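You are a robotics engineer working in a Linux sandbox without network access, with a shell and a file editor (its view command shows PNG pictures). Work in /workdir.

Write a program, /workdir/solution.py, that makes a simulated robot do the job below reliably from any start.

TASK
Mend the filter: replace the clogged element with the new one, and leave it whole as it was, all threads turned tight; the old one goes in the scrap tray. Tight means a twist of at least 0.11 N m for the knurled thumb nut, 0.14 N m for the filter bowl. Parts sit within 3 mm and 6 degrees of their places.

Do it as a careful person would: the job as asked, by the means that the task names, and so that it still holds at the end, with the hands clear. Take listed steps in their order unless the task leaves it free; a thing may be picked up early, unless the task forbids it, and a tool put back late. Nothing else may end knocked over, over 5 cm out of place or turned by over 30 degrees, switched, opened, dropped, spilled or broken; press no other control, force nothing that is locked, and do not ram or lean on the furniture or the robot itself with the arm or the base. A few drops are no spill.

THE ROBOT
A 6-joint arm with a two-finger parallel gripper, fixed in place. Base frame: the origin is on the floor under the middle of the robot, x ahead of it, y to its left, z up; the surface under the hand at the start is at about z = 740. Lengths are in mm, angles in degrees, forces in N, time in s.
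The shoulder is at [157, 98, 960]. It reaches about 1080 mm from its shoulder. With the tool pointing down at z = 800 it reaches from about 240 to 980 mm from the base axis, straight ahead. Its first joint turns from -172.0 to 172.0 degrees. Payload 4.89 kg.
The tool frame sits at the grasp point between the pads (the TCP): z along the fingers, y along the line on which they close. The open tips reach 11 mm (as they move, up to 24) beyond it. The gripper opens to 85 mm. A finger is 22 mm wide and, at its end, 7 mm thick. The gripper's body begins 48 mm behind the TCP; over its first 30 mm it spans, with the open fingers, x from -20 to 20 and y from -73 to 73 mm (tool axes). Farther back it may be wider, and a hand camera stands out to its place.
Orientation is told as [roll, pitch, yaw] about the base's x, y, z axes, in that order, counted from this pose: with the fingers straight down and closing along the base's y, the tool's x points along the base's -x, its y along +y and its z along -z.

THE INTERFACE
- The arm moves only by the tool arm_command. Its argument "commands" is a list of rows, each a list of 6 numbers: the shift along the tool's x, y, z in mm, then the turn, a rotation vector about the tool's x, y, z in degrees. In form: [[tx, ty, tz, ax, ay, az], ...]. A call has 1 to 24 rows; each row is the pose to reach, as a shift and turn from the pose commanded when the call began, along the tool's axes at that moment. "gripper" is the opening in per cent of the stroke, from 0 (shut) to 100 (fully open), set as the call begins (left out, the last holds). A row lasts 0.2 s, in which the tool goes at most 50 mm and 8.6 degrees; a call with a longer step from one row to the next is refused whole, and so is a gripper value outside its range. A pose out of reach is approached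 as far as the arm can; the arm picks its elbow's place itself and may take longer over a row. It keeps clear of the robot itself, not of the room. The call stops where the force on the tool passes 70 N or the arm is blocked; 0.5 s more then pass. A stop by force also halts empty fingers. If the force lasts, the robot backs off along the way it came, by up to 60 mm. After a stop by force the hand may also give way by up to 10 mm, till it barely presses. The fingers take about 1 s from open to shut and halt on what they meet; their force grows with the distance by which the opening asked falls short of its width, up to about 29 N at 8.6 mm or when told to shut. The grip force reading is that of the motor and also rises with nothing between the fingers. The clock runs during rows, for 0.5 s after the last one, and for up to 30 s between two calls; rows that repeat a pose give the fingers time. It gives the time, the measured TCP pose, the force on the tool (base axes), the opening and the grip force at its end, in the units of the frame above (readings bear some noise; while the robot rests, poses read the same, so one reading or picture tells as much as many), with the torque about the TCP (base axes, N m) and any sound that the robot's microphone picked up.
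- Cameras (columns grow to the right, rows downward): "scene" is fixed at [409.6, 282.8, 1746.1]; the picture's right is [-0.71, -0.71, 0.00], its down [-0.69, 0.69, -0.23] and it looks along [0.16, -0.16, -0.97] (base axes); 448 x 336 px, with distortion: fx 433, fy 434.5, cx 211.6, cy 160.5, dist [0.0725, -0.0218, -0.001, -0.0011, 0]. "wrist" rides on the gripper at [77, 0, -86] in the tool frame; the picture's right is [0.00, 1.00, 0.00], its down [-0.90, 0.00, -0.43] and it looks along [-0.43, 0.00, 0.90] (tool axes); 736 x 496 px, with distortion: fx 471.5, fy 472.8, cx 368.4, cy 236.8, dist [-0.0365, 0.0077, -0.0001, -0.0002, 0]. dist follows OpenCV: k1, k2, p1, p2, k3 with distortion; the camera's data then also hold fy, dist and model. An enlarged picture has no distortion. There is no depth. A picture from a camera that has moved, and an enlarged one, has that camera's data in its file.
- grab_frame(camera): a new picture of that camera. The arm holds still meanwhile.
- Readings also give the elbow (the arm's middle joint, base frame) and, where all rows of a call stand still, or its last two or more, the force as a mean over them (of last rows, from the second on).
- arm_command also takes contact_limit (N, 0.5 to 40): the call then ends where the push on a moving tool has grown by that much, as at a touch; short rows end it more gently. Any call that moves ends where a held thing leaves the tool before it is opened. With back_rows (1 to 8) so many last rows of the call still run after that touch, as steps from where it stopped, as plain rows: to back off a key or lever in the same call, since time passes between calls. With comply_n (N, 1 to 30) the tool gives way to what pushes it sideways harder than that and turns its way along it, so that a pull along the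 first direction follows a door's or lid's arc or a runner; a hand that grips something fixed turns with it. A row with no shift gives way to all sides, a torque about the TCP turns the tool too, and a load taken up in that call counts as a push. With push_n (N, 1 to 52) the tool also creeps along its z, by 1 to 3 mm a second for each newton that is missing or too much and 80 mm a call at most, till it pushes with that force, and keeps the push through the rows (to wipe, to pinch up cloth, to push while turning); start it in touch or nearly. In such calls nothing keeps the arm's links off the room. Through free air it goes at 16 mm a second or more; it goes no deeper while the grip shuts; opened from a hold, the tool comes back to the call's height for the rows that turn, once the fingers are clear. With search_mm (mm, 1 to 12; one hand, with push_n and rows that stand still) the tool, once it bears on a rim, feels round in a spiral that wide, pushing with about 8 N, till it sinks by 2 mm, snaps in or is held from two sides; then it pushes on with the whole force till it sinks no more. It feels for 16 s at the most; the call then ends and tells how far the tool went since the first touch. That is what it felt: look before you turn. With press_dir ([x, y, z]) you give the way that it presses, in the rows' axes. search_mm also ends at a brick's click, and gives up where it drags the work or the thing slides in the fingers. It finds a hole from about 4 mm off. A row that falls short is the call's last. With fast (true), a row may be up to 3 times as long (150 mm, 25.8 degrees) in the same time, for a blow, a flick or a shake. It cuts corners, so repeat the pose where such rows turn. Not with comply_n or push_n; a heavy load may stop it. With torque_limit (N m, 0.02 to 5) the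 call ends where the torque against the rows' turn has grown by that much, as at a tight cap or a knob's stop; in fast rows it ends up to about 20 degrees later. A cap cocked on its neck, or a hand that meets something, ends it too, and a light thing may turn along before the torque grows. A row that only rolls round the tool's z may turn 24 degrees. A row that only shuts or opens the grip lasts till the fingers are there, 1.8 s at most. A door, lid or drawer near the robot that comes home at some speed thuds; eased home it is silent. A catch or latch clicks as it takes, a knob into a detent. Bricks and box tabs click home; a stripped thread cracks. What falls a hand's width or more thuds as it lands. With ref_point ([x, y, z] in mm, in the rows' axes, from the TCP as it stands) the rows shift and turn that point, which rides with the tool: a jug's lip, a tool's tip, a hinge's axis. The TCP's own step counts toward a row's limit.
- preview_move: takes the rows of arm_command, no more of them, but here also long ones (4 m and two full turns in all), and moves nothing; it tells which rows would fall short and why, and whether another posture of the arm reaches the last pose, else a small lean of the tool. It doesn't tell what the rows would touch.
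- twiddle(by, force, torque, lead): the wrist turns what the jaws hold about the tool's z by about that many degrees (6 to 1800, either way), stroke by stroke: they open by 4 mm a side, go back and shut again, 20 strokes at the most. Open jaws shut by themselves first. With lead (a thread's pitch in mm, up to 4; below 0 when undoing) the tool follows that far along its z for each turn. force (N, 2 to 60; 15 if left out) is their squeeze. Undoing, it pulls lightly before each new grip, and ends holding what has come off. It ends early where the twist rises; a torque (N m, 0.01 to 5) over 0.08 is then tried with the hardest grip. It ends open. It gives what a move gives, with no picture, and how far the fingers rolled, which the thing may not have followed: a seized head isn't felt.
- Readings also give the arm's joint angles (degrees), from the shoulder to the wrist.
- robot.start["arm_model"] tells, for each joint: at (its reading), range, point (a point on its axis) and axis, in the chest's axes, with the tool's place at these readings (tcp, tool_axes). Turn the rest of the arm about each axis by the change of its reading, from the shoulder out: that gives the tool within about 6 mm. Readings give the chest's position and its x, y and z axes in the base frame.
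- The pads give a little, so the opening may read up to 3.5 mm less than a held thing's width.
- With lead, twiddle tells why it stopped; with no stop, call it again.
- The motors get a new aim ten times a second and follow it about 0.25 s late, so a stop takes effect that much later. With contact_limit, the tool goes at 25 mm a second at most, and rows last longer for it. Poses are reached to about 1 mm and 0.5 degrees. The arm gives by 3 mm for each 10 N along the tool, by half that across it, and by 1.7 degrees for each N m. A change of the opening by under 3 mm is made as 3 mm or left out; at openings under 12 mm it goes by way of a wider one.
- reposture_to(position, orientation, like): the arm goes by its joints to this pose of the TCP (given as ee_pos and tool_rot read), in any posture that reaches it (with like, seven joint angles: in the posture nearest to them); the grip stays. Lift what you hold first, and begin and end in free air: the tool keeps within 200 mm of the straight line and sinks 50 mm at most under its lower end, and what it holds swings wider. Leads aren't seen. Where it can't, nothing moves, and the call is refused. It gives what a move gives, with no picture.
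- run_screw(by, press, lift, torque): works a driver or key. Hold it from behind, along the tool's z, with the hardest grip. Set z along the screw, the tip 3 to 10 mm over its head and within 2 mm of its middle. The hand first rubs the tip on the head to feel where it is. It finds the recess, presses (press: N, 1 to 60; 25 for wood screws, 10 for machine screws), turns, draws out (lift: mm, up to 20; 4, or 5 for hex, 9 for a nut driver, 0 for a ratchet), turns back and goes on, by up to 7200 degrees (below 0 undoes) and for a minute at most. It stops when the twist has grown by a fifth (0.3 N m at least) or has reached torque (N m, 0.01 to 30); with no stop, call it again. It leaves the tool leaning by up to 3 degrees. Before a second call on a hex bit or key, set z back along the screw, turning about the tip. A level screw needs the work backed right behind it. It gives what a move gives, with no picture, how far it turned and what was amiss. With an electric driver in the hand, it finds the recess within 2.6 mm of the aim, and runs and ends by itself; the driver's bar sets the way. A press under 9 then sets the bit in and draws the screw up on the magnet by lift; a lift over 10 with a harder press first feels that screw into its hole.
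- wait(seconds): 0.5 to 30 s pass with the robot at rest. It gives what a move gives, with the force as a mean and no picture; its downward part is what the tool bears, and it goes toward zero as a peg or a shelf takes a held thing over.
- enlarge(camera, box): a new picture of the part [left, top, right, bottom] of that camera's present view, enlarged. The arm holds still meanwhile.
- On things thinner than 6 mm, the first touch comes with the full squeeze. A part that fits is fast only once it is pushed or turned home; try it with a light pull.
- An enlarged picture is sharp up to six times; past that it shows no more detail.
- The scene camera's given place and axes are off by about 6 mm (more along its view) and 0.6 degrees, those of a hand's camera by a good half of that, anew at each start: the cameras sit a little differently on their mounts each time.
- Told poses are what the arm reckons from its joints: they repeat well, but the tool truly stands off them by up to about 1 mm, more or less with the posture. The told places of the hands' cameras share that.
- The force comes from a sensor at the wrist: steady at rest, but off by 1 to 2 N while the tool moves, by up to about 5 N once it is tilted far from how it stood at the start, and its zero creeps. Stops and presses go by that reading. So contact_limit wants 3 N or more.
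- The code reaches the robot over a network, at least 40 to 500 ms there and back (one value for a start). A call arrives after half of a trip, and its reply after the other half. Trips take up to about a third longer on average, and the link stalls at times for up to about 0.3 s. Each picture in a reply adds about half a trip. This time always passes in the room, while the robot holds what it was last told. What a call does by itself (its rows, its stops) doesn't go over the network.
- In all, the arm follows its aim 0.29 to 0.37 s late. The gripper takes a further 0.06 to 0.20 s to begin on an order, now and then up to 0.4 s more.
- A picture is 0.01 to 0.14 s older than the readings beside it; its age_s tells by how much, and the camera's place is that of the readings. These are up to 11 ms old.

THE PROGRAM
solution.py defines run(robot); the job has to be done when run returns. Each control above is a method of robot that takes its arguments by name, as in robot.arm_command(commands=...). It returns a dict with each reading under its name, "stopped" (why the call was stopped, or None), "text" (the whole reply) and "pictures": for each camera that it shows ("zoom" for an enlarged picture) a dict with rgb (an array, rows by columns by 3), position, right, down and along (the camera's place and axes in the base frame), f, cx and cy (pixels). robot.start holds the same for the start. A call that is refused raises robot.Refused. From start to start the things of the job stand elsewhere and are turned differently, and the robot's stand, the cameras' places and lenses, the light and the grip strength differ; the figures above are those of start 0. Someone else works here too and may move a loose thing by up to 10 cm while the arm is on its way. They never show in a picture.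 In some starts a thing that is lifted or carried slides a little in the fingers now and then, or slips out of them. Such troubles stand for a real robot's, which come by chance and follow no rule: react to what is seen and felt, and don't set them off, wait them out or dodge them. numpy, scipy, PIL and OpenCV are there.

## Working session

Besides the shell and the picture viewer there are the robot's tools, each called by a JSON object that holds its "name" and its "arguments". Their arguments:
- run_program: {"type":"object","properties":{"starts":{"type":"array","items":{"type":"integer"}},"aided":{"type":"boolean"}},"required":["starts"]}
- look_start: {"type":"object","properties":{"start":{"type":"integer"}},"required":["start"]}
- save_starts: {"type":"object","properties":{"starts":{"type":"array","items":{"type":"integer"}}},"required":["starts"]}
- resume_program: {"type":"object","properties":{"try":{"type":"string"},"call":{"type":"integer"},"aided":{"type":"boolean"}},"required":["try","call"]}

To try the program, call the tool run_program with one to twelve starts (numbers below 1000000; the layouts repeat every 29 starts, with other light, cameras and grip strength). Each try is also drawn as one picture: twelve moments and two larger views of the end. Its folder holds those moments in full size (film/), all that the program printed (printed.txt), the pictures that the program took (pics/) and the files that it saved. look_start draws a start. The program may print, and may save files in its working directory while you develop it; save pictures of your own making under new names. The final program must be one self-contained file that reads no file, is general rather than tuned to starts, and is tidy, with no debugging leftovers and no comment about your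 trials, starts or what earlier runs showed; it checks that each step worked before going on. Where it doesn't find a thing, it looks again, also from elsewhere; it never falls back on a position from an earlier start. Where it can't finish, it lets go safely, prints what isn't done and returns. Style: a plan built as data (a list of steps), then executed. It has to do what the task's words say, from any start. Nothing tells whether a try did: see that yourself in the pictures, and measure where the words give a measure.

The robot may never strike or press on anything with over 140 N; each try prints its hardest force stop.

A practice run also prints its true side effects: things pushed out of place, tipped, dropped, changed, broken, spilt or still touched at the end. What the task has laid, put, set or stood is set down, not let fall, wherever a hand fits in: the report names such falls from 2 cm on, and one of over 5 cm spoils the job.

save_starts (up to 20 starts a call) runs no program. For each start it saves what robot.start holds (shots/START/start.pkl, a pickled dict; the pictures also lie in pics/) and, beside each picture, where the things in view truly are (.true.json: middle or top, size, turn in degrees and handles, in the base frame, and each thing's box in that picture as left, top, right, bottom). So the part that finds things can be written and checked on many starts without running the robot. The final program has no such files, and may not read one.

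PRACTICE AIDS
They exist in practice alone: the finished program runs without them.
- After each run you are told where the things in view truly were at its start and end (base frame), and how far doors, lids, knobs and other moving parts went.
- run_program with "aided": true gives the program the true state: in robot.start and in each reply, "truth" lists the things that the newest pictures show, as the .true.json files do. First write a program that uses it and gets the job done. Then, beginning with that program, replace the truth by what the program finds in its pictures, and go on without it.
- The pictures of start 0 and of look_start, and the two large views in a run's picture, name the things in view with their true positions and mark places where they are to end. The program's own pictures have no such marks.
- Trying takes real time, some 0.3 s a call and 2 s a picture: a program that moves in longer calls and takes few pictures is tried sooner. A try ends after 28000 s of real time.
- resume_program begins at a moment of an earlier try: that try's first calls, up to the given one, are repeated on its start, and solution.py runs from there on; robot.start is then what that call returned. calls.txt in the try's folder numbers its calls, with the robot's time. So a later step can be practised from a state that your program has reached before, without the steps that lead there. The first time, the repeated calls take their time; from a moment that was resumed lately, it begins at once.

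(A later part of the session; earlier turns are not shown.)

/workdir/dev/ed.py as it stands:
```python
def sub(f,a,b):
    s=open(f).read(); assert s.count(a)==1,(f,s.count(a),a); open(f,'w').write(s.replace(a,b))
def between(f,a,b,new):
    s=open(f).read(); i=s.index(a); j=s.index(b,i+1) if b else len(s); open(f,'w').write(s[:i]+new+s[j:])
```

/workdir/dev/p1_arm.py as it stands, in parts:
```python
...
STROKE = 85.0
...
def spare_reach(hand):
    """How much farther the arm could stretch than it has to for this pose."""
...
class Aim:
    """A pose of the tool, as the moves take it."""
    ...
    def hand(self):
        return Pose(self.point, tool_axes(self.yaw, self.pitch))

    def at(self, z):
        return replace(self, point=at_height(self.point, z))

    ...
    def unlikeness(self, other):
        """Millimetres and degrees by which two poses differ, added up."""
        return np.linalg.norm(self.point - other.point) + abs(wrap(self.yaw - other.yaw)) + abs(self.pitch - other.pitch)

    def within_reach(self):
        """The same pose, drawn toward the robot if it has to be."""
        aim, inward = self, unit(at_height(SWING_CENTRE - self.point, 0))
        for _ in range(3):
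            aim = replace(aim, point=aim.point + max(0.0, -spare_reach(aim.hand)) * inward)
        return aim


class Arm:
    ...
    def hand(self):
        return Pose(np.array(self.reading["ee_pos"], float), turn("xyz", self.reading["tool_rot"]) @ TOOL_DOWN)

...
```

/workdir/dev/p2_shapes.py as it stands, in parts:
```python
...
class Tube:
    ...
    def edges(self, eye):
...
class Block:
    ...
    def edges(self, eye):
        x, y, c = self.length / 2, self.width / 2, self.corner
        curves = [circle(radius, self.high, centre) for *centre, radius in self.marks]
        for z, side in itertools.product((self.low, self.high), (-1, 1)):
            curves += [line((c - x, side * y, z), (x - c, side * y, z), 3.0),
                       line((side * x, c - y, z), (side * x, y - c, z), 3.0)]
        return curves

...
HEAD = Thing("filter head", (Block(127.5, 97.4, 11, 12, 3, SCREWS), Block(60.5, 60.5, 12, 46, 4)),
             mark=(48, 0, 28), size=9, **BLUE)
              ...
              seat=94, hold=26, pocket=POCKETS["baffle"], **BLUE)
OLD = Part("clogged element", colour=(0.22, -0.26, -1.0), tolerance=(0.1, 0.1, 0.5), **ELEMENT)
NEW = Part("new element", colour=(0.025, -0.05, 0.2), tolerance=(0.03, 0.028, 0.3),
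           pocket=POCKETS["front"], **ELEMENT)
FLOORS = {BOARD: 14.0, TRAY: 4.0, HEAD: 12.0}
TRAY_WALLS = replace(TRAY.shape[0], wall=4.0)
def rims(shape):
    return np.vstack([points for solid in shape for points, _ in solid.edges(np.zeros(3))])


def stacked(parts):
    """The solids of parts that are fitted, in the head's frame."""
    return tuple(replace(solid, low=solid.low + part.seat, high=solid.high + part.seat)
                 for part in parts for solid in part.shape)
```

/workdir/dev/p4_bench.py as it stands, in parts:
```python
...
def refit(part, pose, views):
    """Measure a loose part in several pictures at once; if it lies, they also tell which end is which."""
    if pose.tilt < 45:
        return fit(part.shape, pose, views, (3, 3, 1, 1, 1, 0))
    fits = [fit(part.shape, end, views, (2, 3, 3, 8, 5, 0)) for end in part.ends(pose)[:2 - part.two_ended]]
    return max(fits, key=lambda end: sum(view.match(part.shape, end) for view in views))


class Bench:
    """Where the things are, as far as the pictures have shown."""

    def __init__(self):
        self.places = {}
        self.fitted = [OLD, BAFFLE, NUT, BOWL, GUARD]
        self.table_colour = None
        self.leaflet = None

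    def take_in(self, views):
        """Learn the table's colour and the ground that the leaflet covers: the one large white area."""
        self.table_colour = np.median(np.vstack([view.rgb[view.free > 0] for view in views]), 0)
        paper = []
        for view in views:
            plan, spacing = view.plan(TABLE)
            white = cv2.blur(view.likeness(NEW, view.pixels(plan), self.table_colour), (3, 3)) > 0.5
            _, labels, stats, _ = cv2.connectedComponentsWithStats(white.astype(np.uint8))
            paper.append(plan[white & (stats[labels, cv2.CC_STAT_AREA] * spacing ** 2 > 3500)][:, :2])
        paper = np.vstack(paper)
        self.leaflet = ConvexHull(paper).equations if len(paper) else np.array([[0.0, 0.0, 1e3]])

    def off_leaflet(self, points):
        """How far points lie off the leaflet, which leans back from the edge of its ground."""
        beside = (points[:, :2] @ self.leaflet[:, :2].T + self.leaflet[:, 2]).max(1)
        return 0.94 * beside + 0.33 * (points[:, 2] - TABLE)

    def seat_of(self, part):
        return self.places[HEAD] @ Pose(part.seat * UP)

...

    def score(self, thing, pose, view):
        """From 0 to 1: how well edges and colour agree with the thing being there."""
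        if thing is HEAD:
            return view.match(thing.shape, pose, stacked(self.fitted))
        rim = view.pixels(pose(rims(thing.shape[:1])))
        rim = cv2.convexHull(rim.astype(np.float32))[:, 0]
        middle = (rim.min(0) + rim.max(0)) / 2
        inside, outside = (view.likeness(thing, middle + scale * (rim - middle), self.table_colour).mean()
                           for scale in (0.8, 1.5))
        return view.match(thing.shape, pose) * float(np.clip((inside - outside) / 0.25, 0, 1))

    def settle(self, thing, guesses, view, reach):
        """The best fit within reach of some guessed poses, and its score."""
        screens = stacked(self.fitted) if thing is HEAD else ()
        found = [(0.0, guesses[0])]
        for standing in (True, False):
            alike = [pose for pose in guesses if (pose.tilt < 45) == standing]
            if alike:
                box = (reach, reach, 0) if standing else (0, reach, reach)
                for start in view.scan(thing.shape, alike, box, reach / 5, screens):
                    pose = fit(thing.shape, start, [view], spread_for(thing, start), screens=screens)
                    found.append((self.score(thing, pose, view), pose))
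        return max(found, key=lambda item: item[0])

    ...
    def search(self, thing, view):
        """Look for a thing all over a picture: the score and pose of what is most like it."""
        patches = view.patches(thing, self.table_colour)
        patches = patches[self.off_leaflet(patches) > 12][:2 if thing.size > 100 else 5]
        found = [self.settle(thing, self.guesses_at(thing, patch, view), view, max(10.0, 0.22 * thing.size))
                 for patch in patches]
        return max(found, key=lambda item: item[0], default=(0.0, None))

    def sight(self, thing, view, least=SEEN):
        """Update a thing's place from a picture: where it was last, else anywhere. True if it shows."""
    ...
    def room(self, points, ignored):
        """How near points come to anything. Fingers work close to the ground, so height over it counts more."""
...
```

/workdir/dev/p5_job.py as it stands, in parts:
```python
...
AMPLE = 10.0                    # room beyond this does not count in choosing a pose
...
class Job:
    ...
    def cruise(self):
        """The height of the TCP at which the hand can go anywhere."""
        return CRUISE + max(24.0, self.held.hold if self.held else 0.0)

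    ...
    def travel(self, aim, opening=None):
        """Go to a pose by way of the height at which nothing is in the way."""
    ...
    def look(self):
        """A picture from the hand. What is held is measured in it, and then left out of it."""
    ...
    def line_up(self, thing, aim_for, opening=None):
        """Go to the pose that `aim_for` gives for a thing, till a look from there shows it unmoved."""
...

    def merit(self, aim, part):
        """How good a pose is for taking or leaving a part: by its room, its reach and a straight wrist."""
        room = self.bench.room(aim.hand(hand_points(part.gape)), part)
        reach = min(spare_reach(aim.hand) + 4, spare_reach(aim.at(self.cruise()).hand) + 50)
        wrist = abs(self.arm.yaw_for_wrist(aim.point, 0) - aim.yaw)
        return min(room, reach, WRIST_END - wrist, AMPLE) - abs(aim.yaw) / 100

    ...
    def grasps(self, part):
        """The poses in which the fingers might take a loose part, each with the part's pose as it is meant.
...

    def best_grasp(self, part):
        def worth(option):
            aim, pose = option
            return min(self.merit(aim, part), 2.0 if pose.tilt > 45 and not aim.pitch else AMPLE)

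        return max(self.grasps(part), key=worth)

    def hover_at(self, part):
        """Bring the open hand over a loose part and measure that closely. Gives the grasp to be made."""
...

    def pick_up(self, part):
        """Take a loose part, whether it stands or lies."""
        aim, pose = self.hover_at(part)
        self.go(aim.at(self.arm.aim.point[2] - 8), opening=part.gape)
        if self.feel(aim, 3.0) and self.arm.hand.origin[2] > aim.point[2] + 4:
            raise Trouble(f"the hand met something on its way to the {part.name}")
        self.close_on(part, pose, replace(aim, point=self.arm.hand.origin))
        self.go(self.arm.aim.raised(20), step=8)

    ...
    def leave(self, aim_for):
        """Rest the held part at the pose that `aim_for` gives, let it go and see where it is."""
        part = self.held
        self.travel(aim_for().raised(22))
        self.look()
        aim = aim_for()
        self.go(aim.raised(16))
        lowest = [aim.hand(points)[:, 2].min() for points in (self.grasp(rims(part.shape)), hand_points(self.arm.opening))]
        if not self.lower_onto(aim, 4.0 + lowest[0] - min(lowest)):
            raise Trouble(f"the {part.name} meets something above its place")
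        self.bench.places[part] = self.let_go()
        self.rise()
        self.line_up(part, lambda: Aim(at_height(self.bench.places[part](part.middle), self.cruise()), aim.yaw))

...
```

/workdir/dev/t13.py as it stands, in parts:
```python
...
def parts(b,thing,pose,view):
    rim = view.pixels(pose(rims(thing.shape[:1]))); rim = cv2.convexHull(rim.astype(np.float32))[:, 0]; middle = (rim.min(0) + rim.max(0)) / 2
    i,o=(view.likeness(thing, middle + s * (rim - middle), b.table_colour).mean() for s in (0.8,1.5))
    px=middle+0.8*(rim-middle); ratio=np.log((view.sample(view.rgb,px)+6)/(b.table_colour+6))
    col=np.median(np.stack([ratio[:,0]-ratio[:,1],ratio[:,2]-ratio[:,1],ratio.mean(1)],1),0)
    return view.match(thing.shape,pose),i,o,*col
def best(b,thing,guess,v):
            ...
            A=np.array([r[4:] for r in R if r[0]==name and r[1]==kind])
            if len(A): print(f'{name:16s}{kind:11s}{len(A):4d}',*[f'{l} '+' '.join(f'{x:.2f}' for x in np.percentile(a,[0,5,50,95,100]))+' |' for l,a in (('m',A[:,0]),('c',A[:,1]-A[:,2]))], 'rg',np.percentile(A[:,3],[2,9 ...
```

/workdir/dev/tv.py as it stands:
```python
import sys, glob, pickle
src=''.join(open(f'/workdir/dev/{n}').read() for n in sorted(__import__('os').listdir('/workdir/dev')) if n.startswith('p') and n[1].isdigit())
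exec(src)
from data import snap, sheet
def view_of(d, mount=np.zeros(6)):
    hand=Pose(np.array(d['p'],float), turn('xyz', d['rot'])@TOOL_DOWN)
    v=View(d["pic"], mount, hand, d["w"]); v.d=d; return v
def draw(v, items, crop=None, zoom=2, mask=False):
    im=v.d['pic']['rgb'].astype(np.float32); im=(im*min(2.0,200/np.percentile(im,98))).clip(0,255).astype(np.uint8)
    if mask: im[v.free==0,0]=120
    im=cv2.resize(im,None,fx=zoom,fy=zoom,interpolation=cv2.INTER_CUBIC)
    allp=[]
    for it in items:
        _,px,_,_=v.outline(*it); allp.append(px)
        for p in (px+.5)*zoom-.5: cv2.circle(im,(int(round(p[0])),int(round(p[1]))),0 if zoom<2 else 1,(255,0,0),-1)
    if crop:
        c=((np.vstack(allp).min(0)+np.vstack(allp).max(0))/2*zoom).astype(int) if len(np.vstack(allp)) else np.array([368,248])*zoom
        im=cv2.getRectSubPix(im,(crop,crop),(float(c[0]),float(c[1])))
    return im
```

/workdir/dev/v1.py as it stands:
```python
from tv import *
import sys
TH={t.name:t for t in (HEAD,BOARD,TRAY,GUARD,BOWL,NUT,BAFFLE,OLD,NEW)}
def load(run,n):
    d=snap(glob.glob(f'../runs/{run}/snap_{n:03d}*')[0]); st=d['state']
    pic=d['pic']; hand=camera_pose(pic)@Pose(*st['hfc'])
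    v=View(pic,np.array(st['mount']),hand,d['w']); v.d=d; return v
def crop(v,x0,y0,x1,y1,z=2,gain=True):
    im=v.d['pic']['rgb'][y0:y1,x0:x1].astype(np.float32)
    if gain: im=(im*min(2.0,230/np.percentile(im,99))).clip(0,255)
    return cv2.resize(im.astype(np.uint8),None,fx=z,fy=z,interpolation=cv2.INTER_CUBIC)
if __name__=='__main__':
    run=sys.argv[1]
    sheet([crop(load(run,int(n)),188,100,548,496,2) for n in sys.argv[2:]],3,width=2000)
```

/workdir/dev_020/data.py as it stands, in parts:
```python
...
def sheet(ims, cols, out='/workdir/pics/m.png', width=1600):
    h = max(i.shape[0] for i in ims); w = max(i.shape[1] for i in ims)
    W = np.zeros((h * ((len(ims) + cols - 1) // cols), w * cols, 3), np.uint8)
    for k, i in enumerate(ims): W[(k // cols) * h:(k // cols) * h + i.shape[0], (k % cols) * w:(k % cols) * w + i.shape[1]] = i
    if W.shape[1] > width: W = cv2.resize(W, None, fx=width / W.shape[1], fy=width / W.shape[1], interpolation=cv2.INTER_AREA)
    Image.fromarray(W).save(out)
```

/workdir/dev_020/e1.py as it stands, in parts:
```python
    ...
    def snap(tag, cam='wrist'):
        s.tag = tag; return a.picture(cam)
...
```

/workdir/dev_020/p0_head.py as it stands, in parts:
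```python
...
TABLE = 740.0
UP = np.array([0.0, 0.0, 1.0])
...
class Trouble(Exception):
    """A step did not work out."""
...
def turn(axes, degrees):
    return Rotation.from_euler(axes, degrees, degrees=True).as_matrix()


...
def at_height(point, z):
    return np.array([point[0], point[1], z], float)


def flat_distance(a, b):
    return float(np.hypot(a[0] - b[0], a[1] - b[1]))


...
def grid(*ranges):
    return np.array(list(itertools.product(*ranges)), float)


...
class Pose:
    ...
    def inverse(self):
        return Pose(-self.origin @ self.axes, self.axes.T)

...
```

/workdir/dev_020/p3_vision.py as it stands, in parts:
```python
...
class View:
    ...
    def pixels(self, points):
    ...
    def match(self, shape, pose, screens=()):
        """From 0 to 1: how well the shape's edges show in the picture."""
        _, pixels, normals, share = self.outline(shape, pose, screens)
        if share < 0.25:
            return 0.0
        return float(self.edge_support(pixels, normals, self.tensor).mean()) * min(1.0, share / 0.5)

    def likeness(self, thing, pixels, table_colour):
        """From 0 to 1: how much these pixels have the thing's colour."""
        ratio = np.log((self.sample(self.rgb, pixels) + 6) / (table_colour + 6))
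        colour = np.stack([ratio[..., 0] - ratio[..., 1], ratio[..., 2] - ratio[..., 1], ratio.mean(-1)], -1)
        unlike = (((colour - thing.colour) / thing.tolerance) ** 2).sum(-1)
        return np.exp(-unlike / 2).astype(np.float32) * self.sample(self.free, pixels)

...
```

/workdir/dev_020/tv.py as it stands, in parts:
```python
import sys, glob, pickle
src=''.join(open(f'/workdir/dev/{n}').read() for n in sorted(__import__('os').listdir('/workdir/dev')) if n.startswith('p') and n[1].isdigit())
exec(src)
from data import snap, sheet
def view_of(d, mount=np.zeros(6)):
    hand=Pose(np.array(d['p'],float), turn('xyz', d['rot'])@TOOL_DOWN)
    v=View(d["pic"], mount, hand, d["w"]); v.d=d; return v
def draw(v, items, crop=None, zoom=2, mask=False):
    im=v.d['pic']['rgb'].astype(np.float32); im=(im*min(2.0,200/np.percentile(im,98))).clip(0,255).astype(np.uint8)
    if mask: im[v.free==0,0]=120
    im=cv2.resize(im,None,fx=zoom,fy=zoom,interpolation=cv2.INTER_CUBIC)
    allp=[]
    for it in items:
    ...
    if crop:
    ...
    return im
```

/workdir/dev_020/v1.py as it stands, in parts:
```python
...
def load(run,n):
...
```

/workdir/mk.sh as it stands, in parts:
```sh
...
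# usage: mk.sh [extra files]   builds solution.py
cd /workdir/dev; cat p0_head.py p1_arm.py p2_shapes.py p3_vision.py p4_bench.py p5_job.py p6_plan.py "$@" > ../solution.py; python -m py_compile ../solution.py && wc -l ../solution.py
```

```bash
cd /workdir/dev; python - <<'E'
from ed import *
between('p4_bench.py','    def take_in(','    def seat_of(','''    def take_in(self, views):
        """Learn the table's colour, and where the leaflet stands: it is the one large white area."""
        self.table_colour = np.median(np.vstack([view.rgb[view.free > 0] for view in views]), 0)
        paper = []
        for view in views:
            plan, spacing = view.plan(TABLE)
            white = cv2.blur(view.likeness(NEW, view.pixels(plan), self.table_colour), (3, 3)) > 0.5
            _, labels, stats, _ = cv2.connectedComponentsWithStats(white.astype(np.uint8))
            paper.append(plan[white & (stats[labels, cv2.CC_STAT_AREA] * spacing ** 2 > 3500)])
        paper = np.vstack(paper)
        if len(paper):
            self.leaflet = leaflet_faces(paper)

    def off_leaflet(self, points):
        return (points @ self.leaflet[:, :3].T + self.leaflet[:, 3]).max(-1)

''')
sub('p4_bench.py','''        self.leaflet = None
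''','''        self.leaflet = np.array([[0.0, 0.0, 0.0, np.inf]])
''')
sub('p4_bench.py','''class Bench:''','''def leaflet_faces(paper):
    """The planes that bound the leaflet's stand, from the points of the table that its paper hides."""
    def along_front(axes):
        depth = paper @ axes[:, 0]
        return paper[depth < depth.min() + 14] @ axes

    axes = max((turn("z", yaw) for yaw in range(-40, 41)), key=lambda axes: len(along_front(axes)))
    front, sides, _ = along_front(axes).T
    unseen = max(LEAFLET_WIDTH - np.ptp(sides), 0)
    corners = [(front.min() + back, side, TABLE + up) for back, up in LEAFLET_SIDE
               for side in (sides.min() - unseen, sides.max() + unseen)]
    return ConvexHull(corners @ axes.T).equations


def sight_line(point, eye):
    return point + np.outer(np.linspace(0, 1, 40), eye - point)


class Bench:''')
sub('p2_shapes.py','''FLOORS = {''','''LEAFLET_WIDTH = 420.0
LEAFLET_SIDE = ((0, 0), (195, 0), (96, 266))        # the corners of its stand: how far back, how high
FLOORS = {''')
sub('p4_bench.py','''        patches = view.patches(thing, self.table_colour)
        patches = patches[self.off_leaflet(patches) > 12][:2 if thing.size > 100 else 5]
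''','''        patches = [patch for patch in view.patches(thing, self.table_colour)
                   if self.off_leaflet(sight_line(patch, view.camera.origin)).min() > 8
                   and spare_reach(Aim(patch).hand) > -150][:2 if thing.size > 100 else 5]
''')
between('p4_bench.py','    def score(','    def settle(','''    def score(self, thing, pose, view):
        """From 0 to 1: how well edges and colour agree with the thing being there.

        Its colour should stand out from what is round it, or at least be its own colour in some shade.
        """
        if thing is HEAD:
            return view.match(thing.shape, pose, stacked(self.fitted))
        rim = view.pixels(pose(rims(thing.shape[:1])))
        rim = cv2.convexHull(rim.astype(np.float32))[:, 0]
        middle = (rim.min(0) + rim.max(0)) / 2
        inside, outside, shaded = (view.likeness(thing, middle + scale * (rim - middle), self.table_colour, slack).mean()
                                   for scale, slack in ((0.8, 1), (1.5, 1), (0.8, 3)))
        colour = max(min((inside - outside) / 0.25, 1), 0.8 * min(shaded / 0.35, 1))
        return view.match(thing.shape, pose) * float(colour)

''')
sub('p3_vision.py','''    def likeness(self, thing, pixels, table_colour):
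        """From 0 to 1: how much these pixels have the thing's colour."""''','''    def likeness(self, thing, pixels, table_colour, slack=1):
        """From 0 to 1: how much these pixels have the thing's colour; `slack` allows more for the lighting."""''')
sub('p3_vision.py','''(((colour - thing.colour) / thing.tolerance) ** 2).sum(-1)''','''(((colour - thing.colour) / thing.tolerance) ** 2 / [slack, slack, slack ** 2]).sum(-1)''')

sub('p5_job.py','''    def merit(self, aim, part):''','''    def openness(self, aim, part):
        """Up to 1: how free the camera's view of a loose part is from this pose."""
        eye = aim.within_reach().hand(self.hand_from_camera.inverse.origin)
        top = self.bench.places[part](part.middle) + 8 * UP
        return min(self.bench.room(sight_line(top, eye), part) / part.radius, 1.0)

    def vantage(self, part):
        """A pose high over a loose part from which the least is in the way."""
        point = at_height(self.bench.places[part](part.middle), self.cruise())
        return max((Aim(point, yaw) for yaw in (0, 60, -60, 120, -120)), key=lambda aim: self.openness(aim, part))

    def merit(self, aim, part):''')
between('p5_job.py','    def best_grasp(','    def pick_up(','''    def hover(self, aim, part):
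        """The pose above a grasp from which the hand has its last look."""
        top = self.bench.places[part](rims(part.shape))[:, 2].max()
        return aim.at(max(aim.point[2], top + 10) + 30)

    def best_grasp(self, part):
        def worth(option):
            aim, pose = option
            most = 2.0 if pose.tilt > 45 and not aim.pitch else AMPLE
            return min(self.merit(aim, part), most) + 2 * max(self.openness(self.hover(aim, part), part), 0)

        return max(self.grasps(part), key=worth)

    def approach(self, part):
        """Bring the open hand over a loose part and measure that closely. Gives the grasp to be made."""
        places = self.bench.places
        views = [self.line_up(part, lambda: self.vantage(part), STROKE)]
        for _ in range(3):
            meant, pose = self.best_grasp(part)
            self.travel(self.hover(meant, part), part.gape + 10)
            if self.openness(self.arm.aim, part) < 0.5:
                return meant, pose
            views.append(self.look())
            seen = self.bench.sight(part, views[-1])
            if not seen or flat_distance(pose(part.middle), places[part](part.middle)) > 10:
                break
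            places[part] = refit(part, places[part], views)
            aim, pose = min(self.grasps(part), key=lambda option: option[0].unlikeness(meant))
            if aim.unlikeness(meant) < 30:
                return aim, pose
        raise Trouble(f"the {part.name} is no longer where it was")

''')
sub('p5_job.py','self.hover_at(part)','self.approach(part)')
sub('p5_job.py','''self.line_up(part, lambda: Aim(at_height(self.bench.places[part](part.middle), self.cruise()), aim.yaw))''','''self.line_up(part, lambda: self.vantage(part))''')
s=open('t13.py').read()
s=s.replace("return view.match(thing.shape,pose),i,o,*col","return view.match(thing.shape,pose),i,o,*col,b.score(thing,pose,view)").replace("(('m',A[:,0]),('c',A[:,1]-A[:,2]))], 'rg',np.percentile(A[:,3],[2,98]).round(2),'bg',np.percentile(A[:,4],[2,98]).round(2),'L',np.percentile(A[:,5],[2,98]).round(2))","(('m',A[:,0]),('s',A[:,6]))], [r[2:4] for r in sorted((r for r in R if r[0]==name and r[1]==kind),key=lambda r:r[-1]*(-1 if 'abs' in kind else 1))[:2]])").replace('Pool(4)','Pool(2)')
open('t13.py','w').write(s)
E
cat > t12.py <<'E'
from v1 import *
for r in sorted(glob.glob('../runs/015*')+glob.glob('../runs/02[12]_*')):
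    fs=sorted(glob.glob(r+'/snap_*survey*'))[:2]
    if len(fs)<2: continue
    b=Bench(); b.take_in([view_of(snap(f)) for f in fs])
    t=snap(sorted(glob.glob(r+'/snap_*'))[-1])['T'].get('air filter leaflet')
    if not t: continue
    P=Pose(at_height(t['centre'],TABLE),turn('z',t['yaw']+90))
    print(r[8:],b.off_leaflet(P([[-96,-210,0],[-96,0,0],[-96,210,0],[0,-210,265],[0,210,265],[-96,-260,0],[-96,260,0]])).round())
E
python t12.py; OMP_NUM_THREADS=1 timeout 500 python t13.py
```

```text
015_start1 [ 0.  0.  0.  0.  0. 44. 49.]
015_start10 [ 6.  3.  3.  6.  1. 47. 53.]
015_start13 [ 1.  1.  5.  1.  5. 45. 55.]
015_start14 [ 1.  1.  1.  0.  0. 46. 40.]
015_start15 [ 2.  2.  2.  1.  1. 48. 43.]
015_start17 [ 0.  0.  1.  7. 14. 49. 51.]
015_start21 [ 5.  5.  5.  5.  5. 55. 44.]
015_start24 [ 8.  7. 10.  6. 10. 58. 40.]
015_start3 [ 6. -0.  3.  5.  3. 56. 42.]
015_start4 [ 2.  2.  3.  1.  3. 47. 53.]
015_start7 [ 3.  3.  3.  3.  3. 48. 51.]
015_start9 [ 0.  1.  5.  2.  5. 43. 38.]
021_start10 [ 7.  4.  2.  7.  1. 47. 52.]
021_start13 [ 1.  1.  5.  1.  5. 44. 55.]
021_start3 [ 7.  0.  4.  5.  3. 57. 41.]
022_start1 [ 3.  0.  0.  3.  3. 51. 49.]
022_start10 [ 7.  4.  2.  7.  0. 46. 52.]
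022_start12 [ 29.   0.   0. 206.  71.  45.   0.]
022_start14 [-0.  1.  4.  2.  4. 46. 40.]
022_start16 [-0.  3.  7. -0.  6. 50. 49.]
022_start17 [ 0.  0.  0.  8. 15. 49. 50.]
022_start19 [-0. -0. -0. -0. -0. 49. 49.]
022_start21 [ 6.  6.  6.  6.  6. 55. 42.]
022_start24 [ 5.  4.  8.  3.  8. 55. 44.]
022_start4 [ 1.  1.  3.  1.  3. 47. 53.]
022_start5 [ 7.  4.  4.  7.  3. 57. 42.]
022_start9 [ 4.  1.  5.  3.  4. 54. 44.]
baffle          loose        84 m 0.25 0.30 0.94 0.97 0.98 | s 0.16 0.30 0.94 0.97 0.98 | [('022_start12', 178), ('022_start12', 197)]
baffle          on           30 m 0.79 0.80 0.84 0.87 0.88 | s 0.79 0.80 0.84 0.87 0.88 | [('021_start13', 144), ('022_start5', 212)]
baffle          abs-on       24 m 0.25 0.27 0.35 0.45 0.46 | s 0.01 0.01 0.02 0.06 0.07 | [('021_start13', 166), ('021_start13', 205)]
baffle          abs-pocket   69 m 0.11 0.27 0.40 0.49 0.60 | s 0.02 0.07 0.21 0.27 0.33 | [('022_start21', 333), ('022_start14', 291)]
bowl guard      loose       198 m 0.64 0.70 0.80 0.89 0.96 | s 0.56 0.56 0.77 0.89 0.96 | [('021_start10', 103), ('021_start10', 222)]
bowl guard      on           23 m 0.69 0.70 0.78 0.82 0.86 | s 0.69 0.70 0.78 0.82 0.86 | [('022_start16', 41), ('022_start16', 340)]
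bowl guard      abs-on       27 m 0.24 0.30 0.34 0.41 0.55 | s 0.20 0.25 0.30 0.37 0.44 | [('022_start17', 336), ('022_start12', 35)]
bowl guard      abs-pocket   33 m 0.09 0.13 0.15 0.24 0.25 | s 0.06 0.06 0.11 0.18 0.20 | [('022_start4', 36), ('022_start4', 78)]
clogged element loose        90 m 0.91 0.93 0.95 0.96 0.98 | s 0.36 0.49 0.95 0.96 0.98 | [('022_start17', 211), ('022_start5', 170)]
clogged element on           12 m 0.82 0.83 0.87 0.89 0.89 | s 0.82 0.83 0.87 0.89 0.89 | [('022_start17', 164), ('022_start9', 164)]
filter bowl     loose        90 m 0.55 0.60 0.67 0.74 0.77 | s 0.45 0.59 0.67 0.74 0.77 | [('021_start13', 151), ('022_start24', 252)]
filter bowl     on           27 m 0.53 0.54 0.62 0.66 0.78 | s 0.53 0.54 0.62 0.66 0.66 | [('022_start19', 306), ('022_start19', 56)]
filter bowl     abs-on       22 m 0.24 0.26 0.31 0.36 0.36 | s 0.17 0.21 0.24 0.28 0.29 | [('022_start19', 267), ('022_start12', 70)]
filter bowl     abs-pocket   18 m 0.04 0.04 0.06 0.12 0.13 | s 0.03 0.04 0.05 0.10 0.10 | [('022_start17', 336), ('022_start4', 36)]
new element     loose       254 m 0.78 0.90 0.97 0.98 0.99 | s 0.61 0.72 0.96 0.98 0.99 | [('022_start12', 140), ('022_start12', 163)]
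new element     lying        14 m 0.67 0.68 0.84 0.89 0.89 | s 0.67 0.68 0.84 0.89 0.89 | [('021_start13', 19), ('022_start9', 19)]
new element     on           22 m 0.56 0.57 0.76 0.86 0.86 | s 0.46 0.50 0.74 0.86 0.86 | [('022_start21', 227), ('022_start5', 193)]
new element     abs-on       21 m 0.22 0.24 0.30 0.38 0.39 | s 0.12 0.13 0.20 0.24 0.26 | [('022_start16', 173), ('022_start12', 161)]
new element     abs-pocket   34 m 0.11 0.15 0.24 0.52 0.55 | s 0.00 0.00 0.00 0.02 0.04 | [('022_start21', 246), ('022_start16', 285)]
thumb nut       loose       119 m 0.70 0.76 0.92 0.95 0.96 | s 0.65 0.75 0.92 0.95 0.96 | [('022_start1', 162), ('022_start1', 219)]
thumb nut       on           23 m 0.76 0.77 0.82 0.85 0.93 | s 0.64 0.76 0.82 0.85 0.85 | [('022_start24', 79), ('021_start13', 277)]
thumb nut       abs-on       25 m 0.26 0.27 0.32 0.38 0.39 | s 0.00 0.00 0.00 0.00 0.01 | [('021_start13', 227), ('022_start21', 144)]
thumb nut       abs-pocket   53 m 0.15 0.17 0.27 0.34 0.36 | s 0.00 0.00 0.00 0.00 0.01 | [('022_start1', 318), ('022_start21', 333)]
```

```bash
cd /workdir/dev; cat > t14.py <<'E'
from v1 import *
ims=[]
vs=[view_of(snap(f)) for f in sorted(glob.glob('../runs/022_start12/snap_*survey*'))[:2]]
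b=Bench(); b.take_in(vs)
for v in vs:
    im=v.d['pic']['rgb'].copy(); px=grid(range(736),range(496)).reshape(736,496,2)
    im[(v.likeness(NEW,px,b.table_colour).T>0.5)]=(255,0,0); ims.append(im)
for run,n in (('022_start17',336),('022_start17',211),('022_start21',227),('022_start12',178)):
    ims.append(load(run,n).d['pic']['rgb'].copy())
sheet(ims,3,width=1800)
E
python t14.py
```

```text
(no output)
```

View /workdir/pics/m.png

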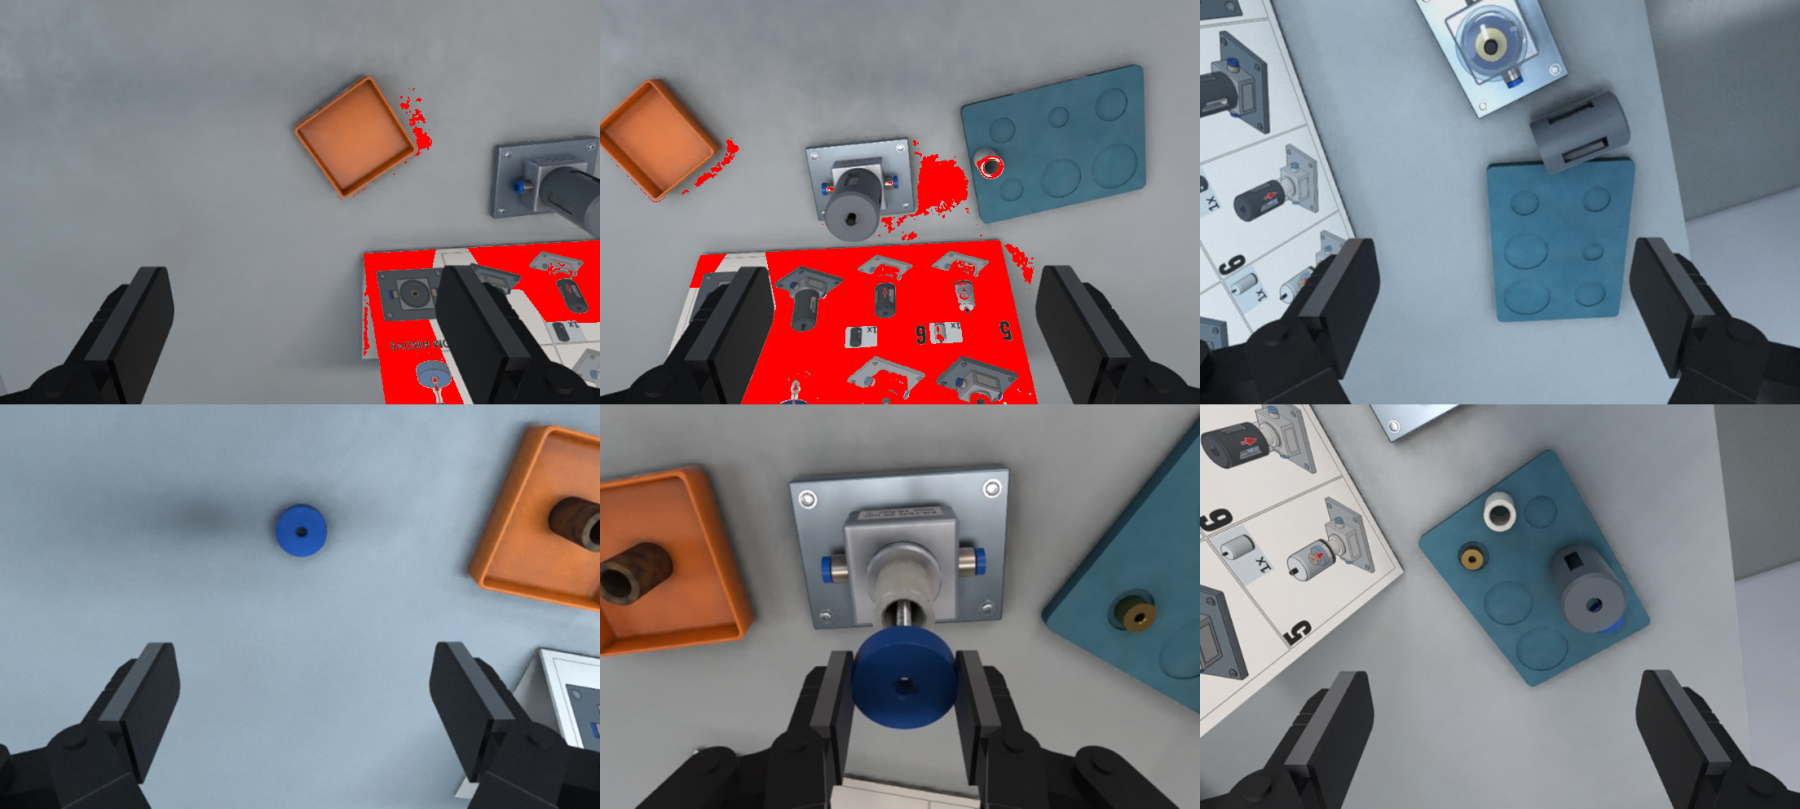

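```bash
cd /workdir/dev; python - <<'E'
from ed import *
between('p4_bench.py','    def along_front(axes):','def sight_line','''    edges = []
    for axes in (turn("z", yaw) for yaw in range(-40, 41)):
        depth = paper @ axes[:, 0]
        counts, bounds = np.histogram(depth, np.arange(depth.min() - 14, depth.max() + 16, 2))
        contrast = np.convolve(counts, [1] * 7 + [-2] * 7, "valid")
        edges.append((contrast.max(), bounds[contrast.argmax() + 7], axes))
    _, front, axes = max(edges, key=lambda edge: edge[0])
    sides = paper[np.abs(paper @ axes[:, 0] - front - 7) < 7] @ axes[:, 1]
    unseen = max(LEAFLET_WIDTH - np.ptp(sides), 0)
    corners = [(front - 4 + back, side, TABLE + up) for back, up in LEAFLET_SIDE
               for side in (sides.min() - unseen, sides.max() + unseen)]
    return ConvexHull(corners @ axes.T).equations


''')
sub('p2_shapes.py','colour=(0.22, -0.26, -1.0), tolerance=(0.1, 0.1, 0.5)','colour=(0.23, -0.26, -1.15), tolerance=(0.1, 0.1, 0.55)')
E
python t12.py | awk '{print $0}' | tr -s ' ' | paste - - ; grep -h "mount \[" ../runs/022*/log.txt | grep "pull off" | sed 's/.*mount//' ; for r in 1 14 17 21; do echo == $r; grep -A60 "! .*Slipped" ../runs/022_start$r/log.txt | grep "TRUE\|sight\|best_grasp\|^ *> \|!" | grep -v "TRUE \(filter head\|air\|scrap\)" | head -22 | cut -c1-110; done
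```

```text
015_start1 [ 0. 0. 0. 4. 4. 44. 49.]	015_start10 [ 1. 1. 2. 0. 2. 47. 52.]
015_start13 [ 0. 0. 5. 2. 5. 45. 55.]	015_start14 [ 0. 0. 0. 1. 1. 45. 40.]
015_start15 [ 0. 0. 0. 2. 2. 48. 43.]	015_start17 [ 0. 0. 1. 11. 18. 49. 51.]
015_start21 [ 5. 2. 2. 5. 1. 55. 44.]	015_start24 [ 8. 3. 6. 6. 6. 58. 40.]
015_start3 [ 6. -0. 1. 5. 1. 56. 42.]	015_start4 [ 0. 0. 3. 2. 3. 47. 53.]
015_start7 [-0. -0. 1. 0. 1. 48. 51.]	015_start9 [ 0. 0. 1. 5. 1. 43. 38.]
021_start10 [ 1. 1. 2. 1. 2. 48. 52.]	021_start13 [ 0. 0. 5. 2. 5. 44. 55.]
021_start3 [ 7. -0. 2. 5. 2. 57. 41.]	022_start1 [ 1. 0. 0. 3. 7. 51. 49.]
022_start10 [ 2. 2. 2. 1. 2. 48. 52.]	022_start12 [ 3. 3. 3. 2. 2. 49. 46.]
022_start14 [ 0. 0. 0. 1. 1. 45. 40.]	022_start16 [ 1. 1. 1. 1. 1. 49. 49.]
022_start17 [-0. -0. 0. 13. 13. 49. 50.]	022_start19 [-0. -0. -0. 4. 4. 49. 49.]
022_start21 [ 5. 2. 2. 5. 2. 55. 42.]	022_start24 [ 5. 3. 6. 3. 6. 55. 41.]
022_start4 [ 0. 0. 3. 2. 3. 47. 53.]	022_start5 [ 7. -0. -0. 7. -0. 57. 42.]
022_start9 [ 4. 0. 1. 6. 0. 54. 44.]	
 [-0.9  -0.25 -3.06 -0.08 -0.17 -0.12]
 [-2.6  -2.07 -0.16  0.26  0.47  0.27]
 [-0.77  0.88  5.09  0.21 -0.06 -0.02]
 [-0.1  -3.78  2.95 -0.3  -0.12 -0.18]
 [-1.44  4.23 -7.6  -0.59  0.06  0.11]
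 [ 1.14  1.05 -0.52  0.01 -0.16 -0.08]
 [-1.18 -3.69 -2.28 -0.02 -0.04 -0.11]
 [-1.44 -1.8   0.31  0.11 -0.08  0.01]
 [-3.51 -1.26  4.99 -0.01 -0.1  -0.1 ]
 [-0.47  1.41 -0.52  0.1  -0.16 -0.11]
== 1
  ! offer Slipped('it slipped out of the fingers')
 > recover it slipped out of the fingers bowl guard
  > find bowl guard [711.6 251.2 740.0 tilt 0 yaw 0]
   < sight bowl guard True [718.9 343.5 754.1 tilt 0 yaw 0] 0.73
 > pick_up bowl guard
  < sight bowl guard True [718.5 343.7 754.1 tilt 0 yaw 0] 0.68
  < best_grasp <718.5 343.7 818.1 y0 p0.0> 10.00
  < sight bowl guard True [718.4 343.4 754.1 tilt 0 yaw 0] 0.77
        TRUE bowl guard 719 343 815 yaw -87 tilt 0
 > offer bowl guard .
        TRUE bowl guard 718 343 939 yaw -87 tilt 0
        TRUE bowl guard 706 168 938 yaw 12 tilt 0
         TRUE bowl guard 706 169 938 yaw 12 tilt 0
  < sight filter head True [705.9 168.3 740.0 tilt 0 yaw 100] 0.83
        TRUE bowl guard 706 169 926 yaw 12 tilt 0
        TRUE bowl guard 706 168 868 yaw 12 tilt 0
        TRUE bowl guard 706 168 836 yaw 12 tilt 0
        TRUE bowl guard 706 168 829 yaw 13 tilt 0
 > push_home bowl guard
        TRUE bowl guard 706 168 828 yaw 13 tilt 0
 > shows_fitted bowl guard 2.50
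  < sight filter head True [706.2 168.4 740.0 tilt 0 yaw 100] 0.84
== 14
  ! offer Slipped('it slipped out of the fingers')
 > recover it slipped out of the fingers thumb nut
  > find thumb nut [620.1 320.5 740.0 tilt 0 yaw 0]
   < sight thumb nut True [628.9 333.0 754.0 tilt 0 yaw -0] 0.92
 > pick_up thumb nut
  < sight thumb nut True [628.5 333.3 754.0 tilt 0 yaw 0] 0.88
  < sight bowl guard True [681.1 495.8 752.0 tilt 0 yaw 78] 0.62
  < sight filter bowl True [587.8 452.8 753.5 tilt 1 yaw -169] 0.69
  < best_grasp <628.5 333.3 781.0 y0 p0.0> 10.00
  < sight thumb nut True [628.3 333.3 754.0 tilt 0 yaw -0] 0.78
        TRUE knurled thumb nut 629 333 760 yaw -153 tilt 0
        TRUE knurled thumb nut 628 333 780 yaw -153 tilt 1
 > offer thumb nut .
        TRUE knurled thumb nut 628 333 900 yaw -153 tilt 0
        TRUE knurled thumb nut 549 214 899 yaw 16 tilt 0
        TRUE knurled thumb nut 549 214 877 yaw 16 tilt 0
  < sight filter head True [548.0 214.0 740.0 tilt 0 yaw 78] 0.84
        TRUE knurled thumb nut 548 214 865 yaw 13 tilt 0
        TRUE knurled thumb nut 547 214 857 yaw 13 tilt 0
 > screw_on thumb nut
        TRUE knurled thumb nut 547 214 856 yaw 93 tilt 0
        TRUE knurled thumb nut 547 214 855 yaw 132 tilt 0
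== 17
  ! offer Slipped('it slipped out of the fingers')
 > recover it slipped out of the fingers bowl guard
        TRUE bowl guard 604 239 768 yaw -87 tilt 90
  > shows_fitted bowl guard 14
   < sight filter head True [652.5 126.0 740.0 tilt 0 yaw -84] 0.79
   < sight clogged element True [703.3 -76.6 743.3 tilt 0 yaw -83] 0.95
  > find bowl guard [664.4 178.1 752.0 tilt 0 yaw 0]
   < sight bowl guard False None None
   < sight bowl guard True [645.5 241.8 768.0 tilt 90 yaw -177] 0.75
 > pick_up bowl guard
  < sight bowl guard True [645.7 241.2 768.0 tilt 90 yaw -177] 0.69
  < best_grasp <579.7 237.3 767.9 y3 p-40.0> 9.97
  < sight bowl guard True [645.4 241.4 768.1 tilt 90 yaw -177] 0.76
        TRUE bowl guard 605 239 788 yaw -87 tilt 90
 > set_down .
        TRUE bowl guard 604 239 957 yaw -87 tilt 90
        TRUE bowl guard 726 410 941 yaw -118 tilt 50
  < sight service board True [661.7 374.8 740.0 tilt 0 yaw -107] 0.79
        TRUE bowl guard 721 430 932 yaw -112 tilt 0
        TRUE bowl guard 721 431 816 yaw -112 tilt 0
         TRUE bowl guard 721 431 815 yaw -112 tilt 0
        TRUE bowl guard 721 431 809 yaw -112 tilt 0
== 21
  ! offer Slipped('it slipped out of the fingers')
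 > recover it slipped out of the fingers baffle
  > find baffle [738.9 382.3 754.0 tilt 0 yaw 0]
   < sight baffle True [753.0 421.7 754.0 tilt 0 yaw -0] 0.94
 > pick_up baffle
  < sight baffle True [753.0 421.4 754.0 tilt 0 yaw -0] 0.95
  < sight bowl guard True [793.0 508.2 752.0 tilt 0 yaw -86] 0.82
  < sight filter bowl True [692.3 491.6 753.4 tilt 0 yaw -169] 0.72
  < sight thumb nut True [727.4 390.6 752.1 tilt 0 yaw -169] 0.96
  < best_grasp <753.0 421.4 780.0 y80 p0.0> 9.20
  < sight baffle True [753.3 420.9 754.1 tilt 0 yaw -0] 0.94
        TRUE baffle disc 753 422 760 yaw -153 tilt 0
        TRUE baffle disc 753 422 780 yaw -153 tilt 0
 > offer baffle .
        TRUE baffle disc 752 422 899 yaw -153 tilt 0
        TRUE baffle disc 691 237 899 yaw 127 tilt 0
        TRUE baffle disc 690 236 876 yaw 127 tilt 0
  < sight filter head True [690.1 236.4 740.0 tilt 0 yaw -86] 0.84
  < sight thumb nut True [726.7 391.1 752.1 tilt 0 yaw -169] 0.90
  < sight clogged element True [697.5 68.2 743.5 tilt 0 yaw -86] 0.96
        TRUE baffle disc 690 236 864 yaw 127 tilt 1
        TRUE baffle disc 690 236 846 yaw 127 tilt 1
```

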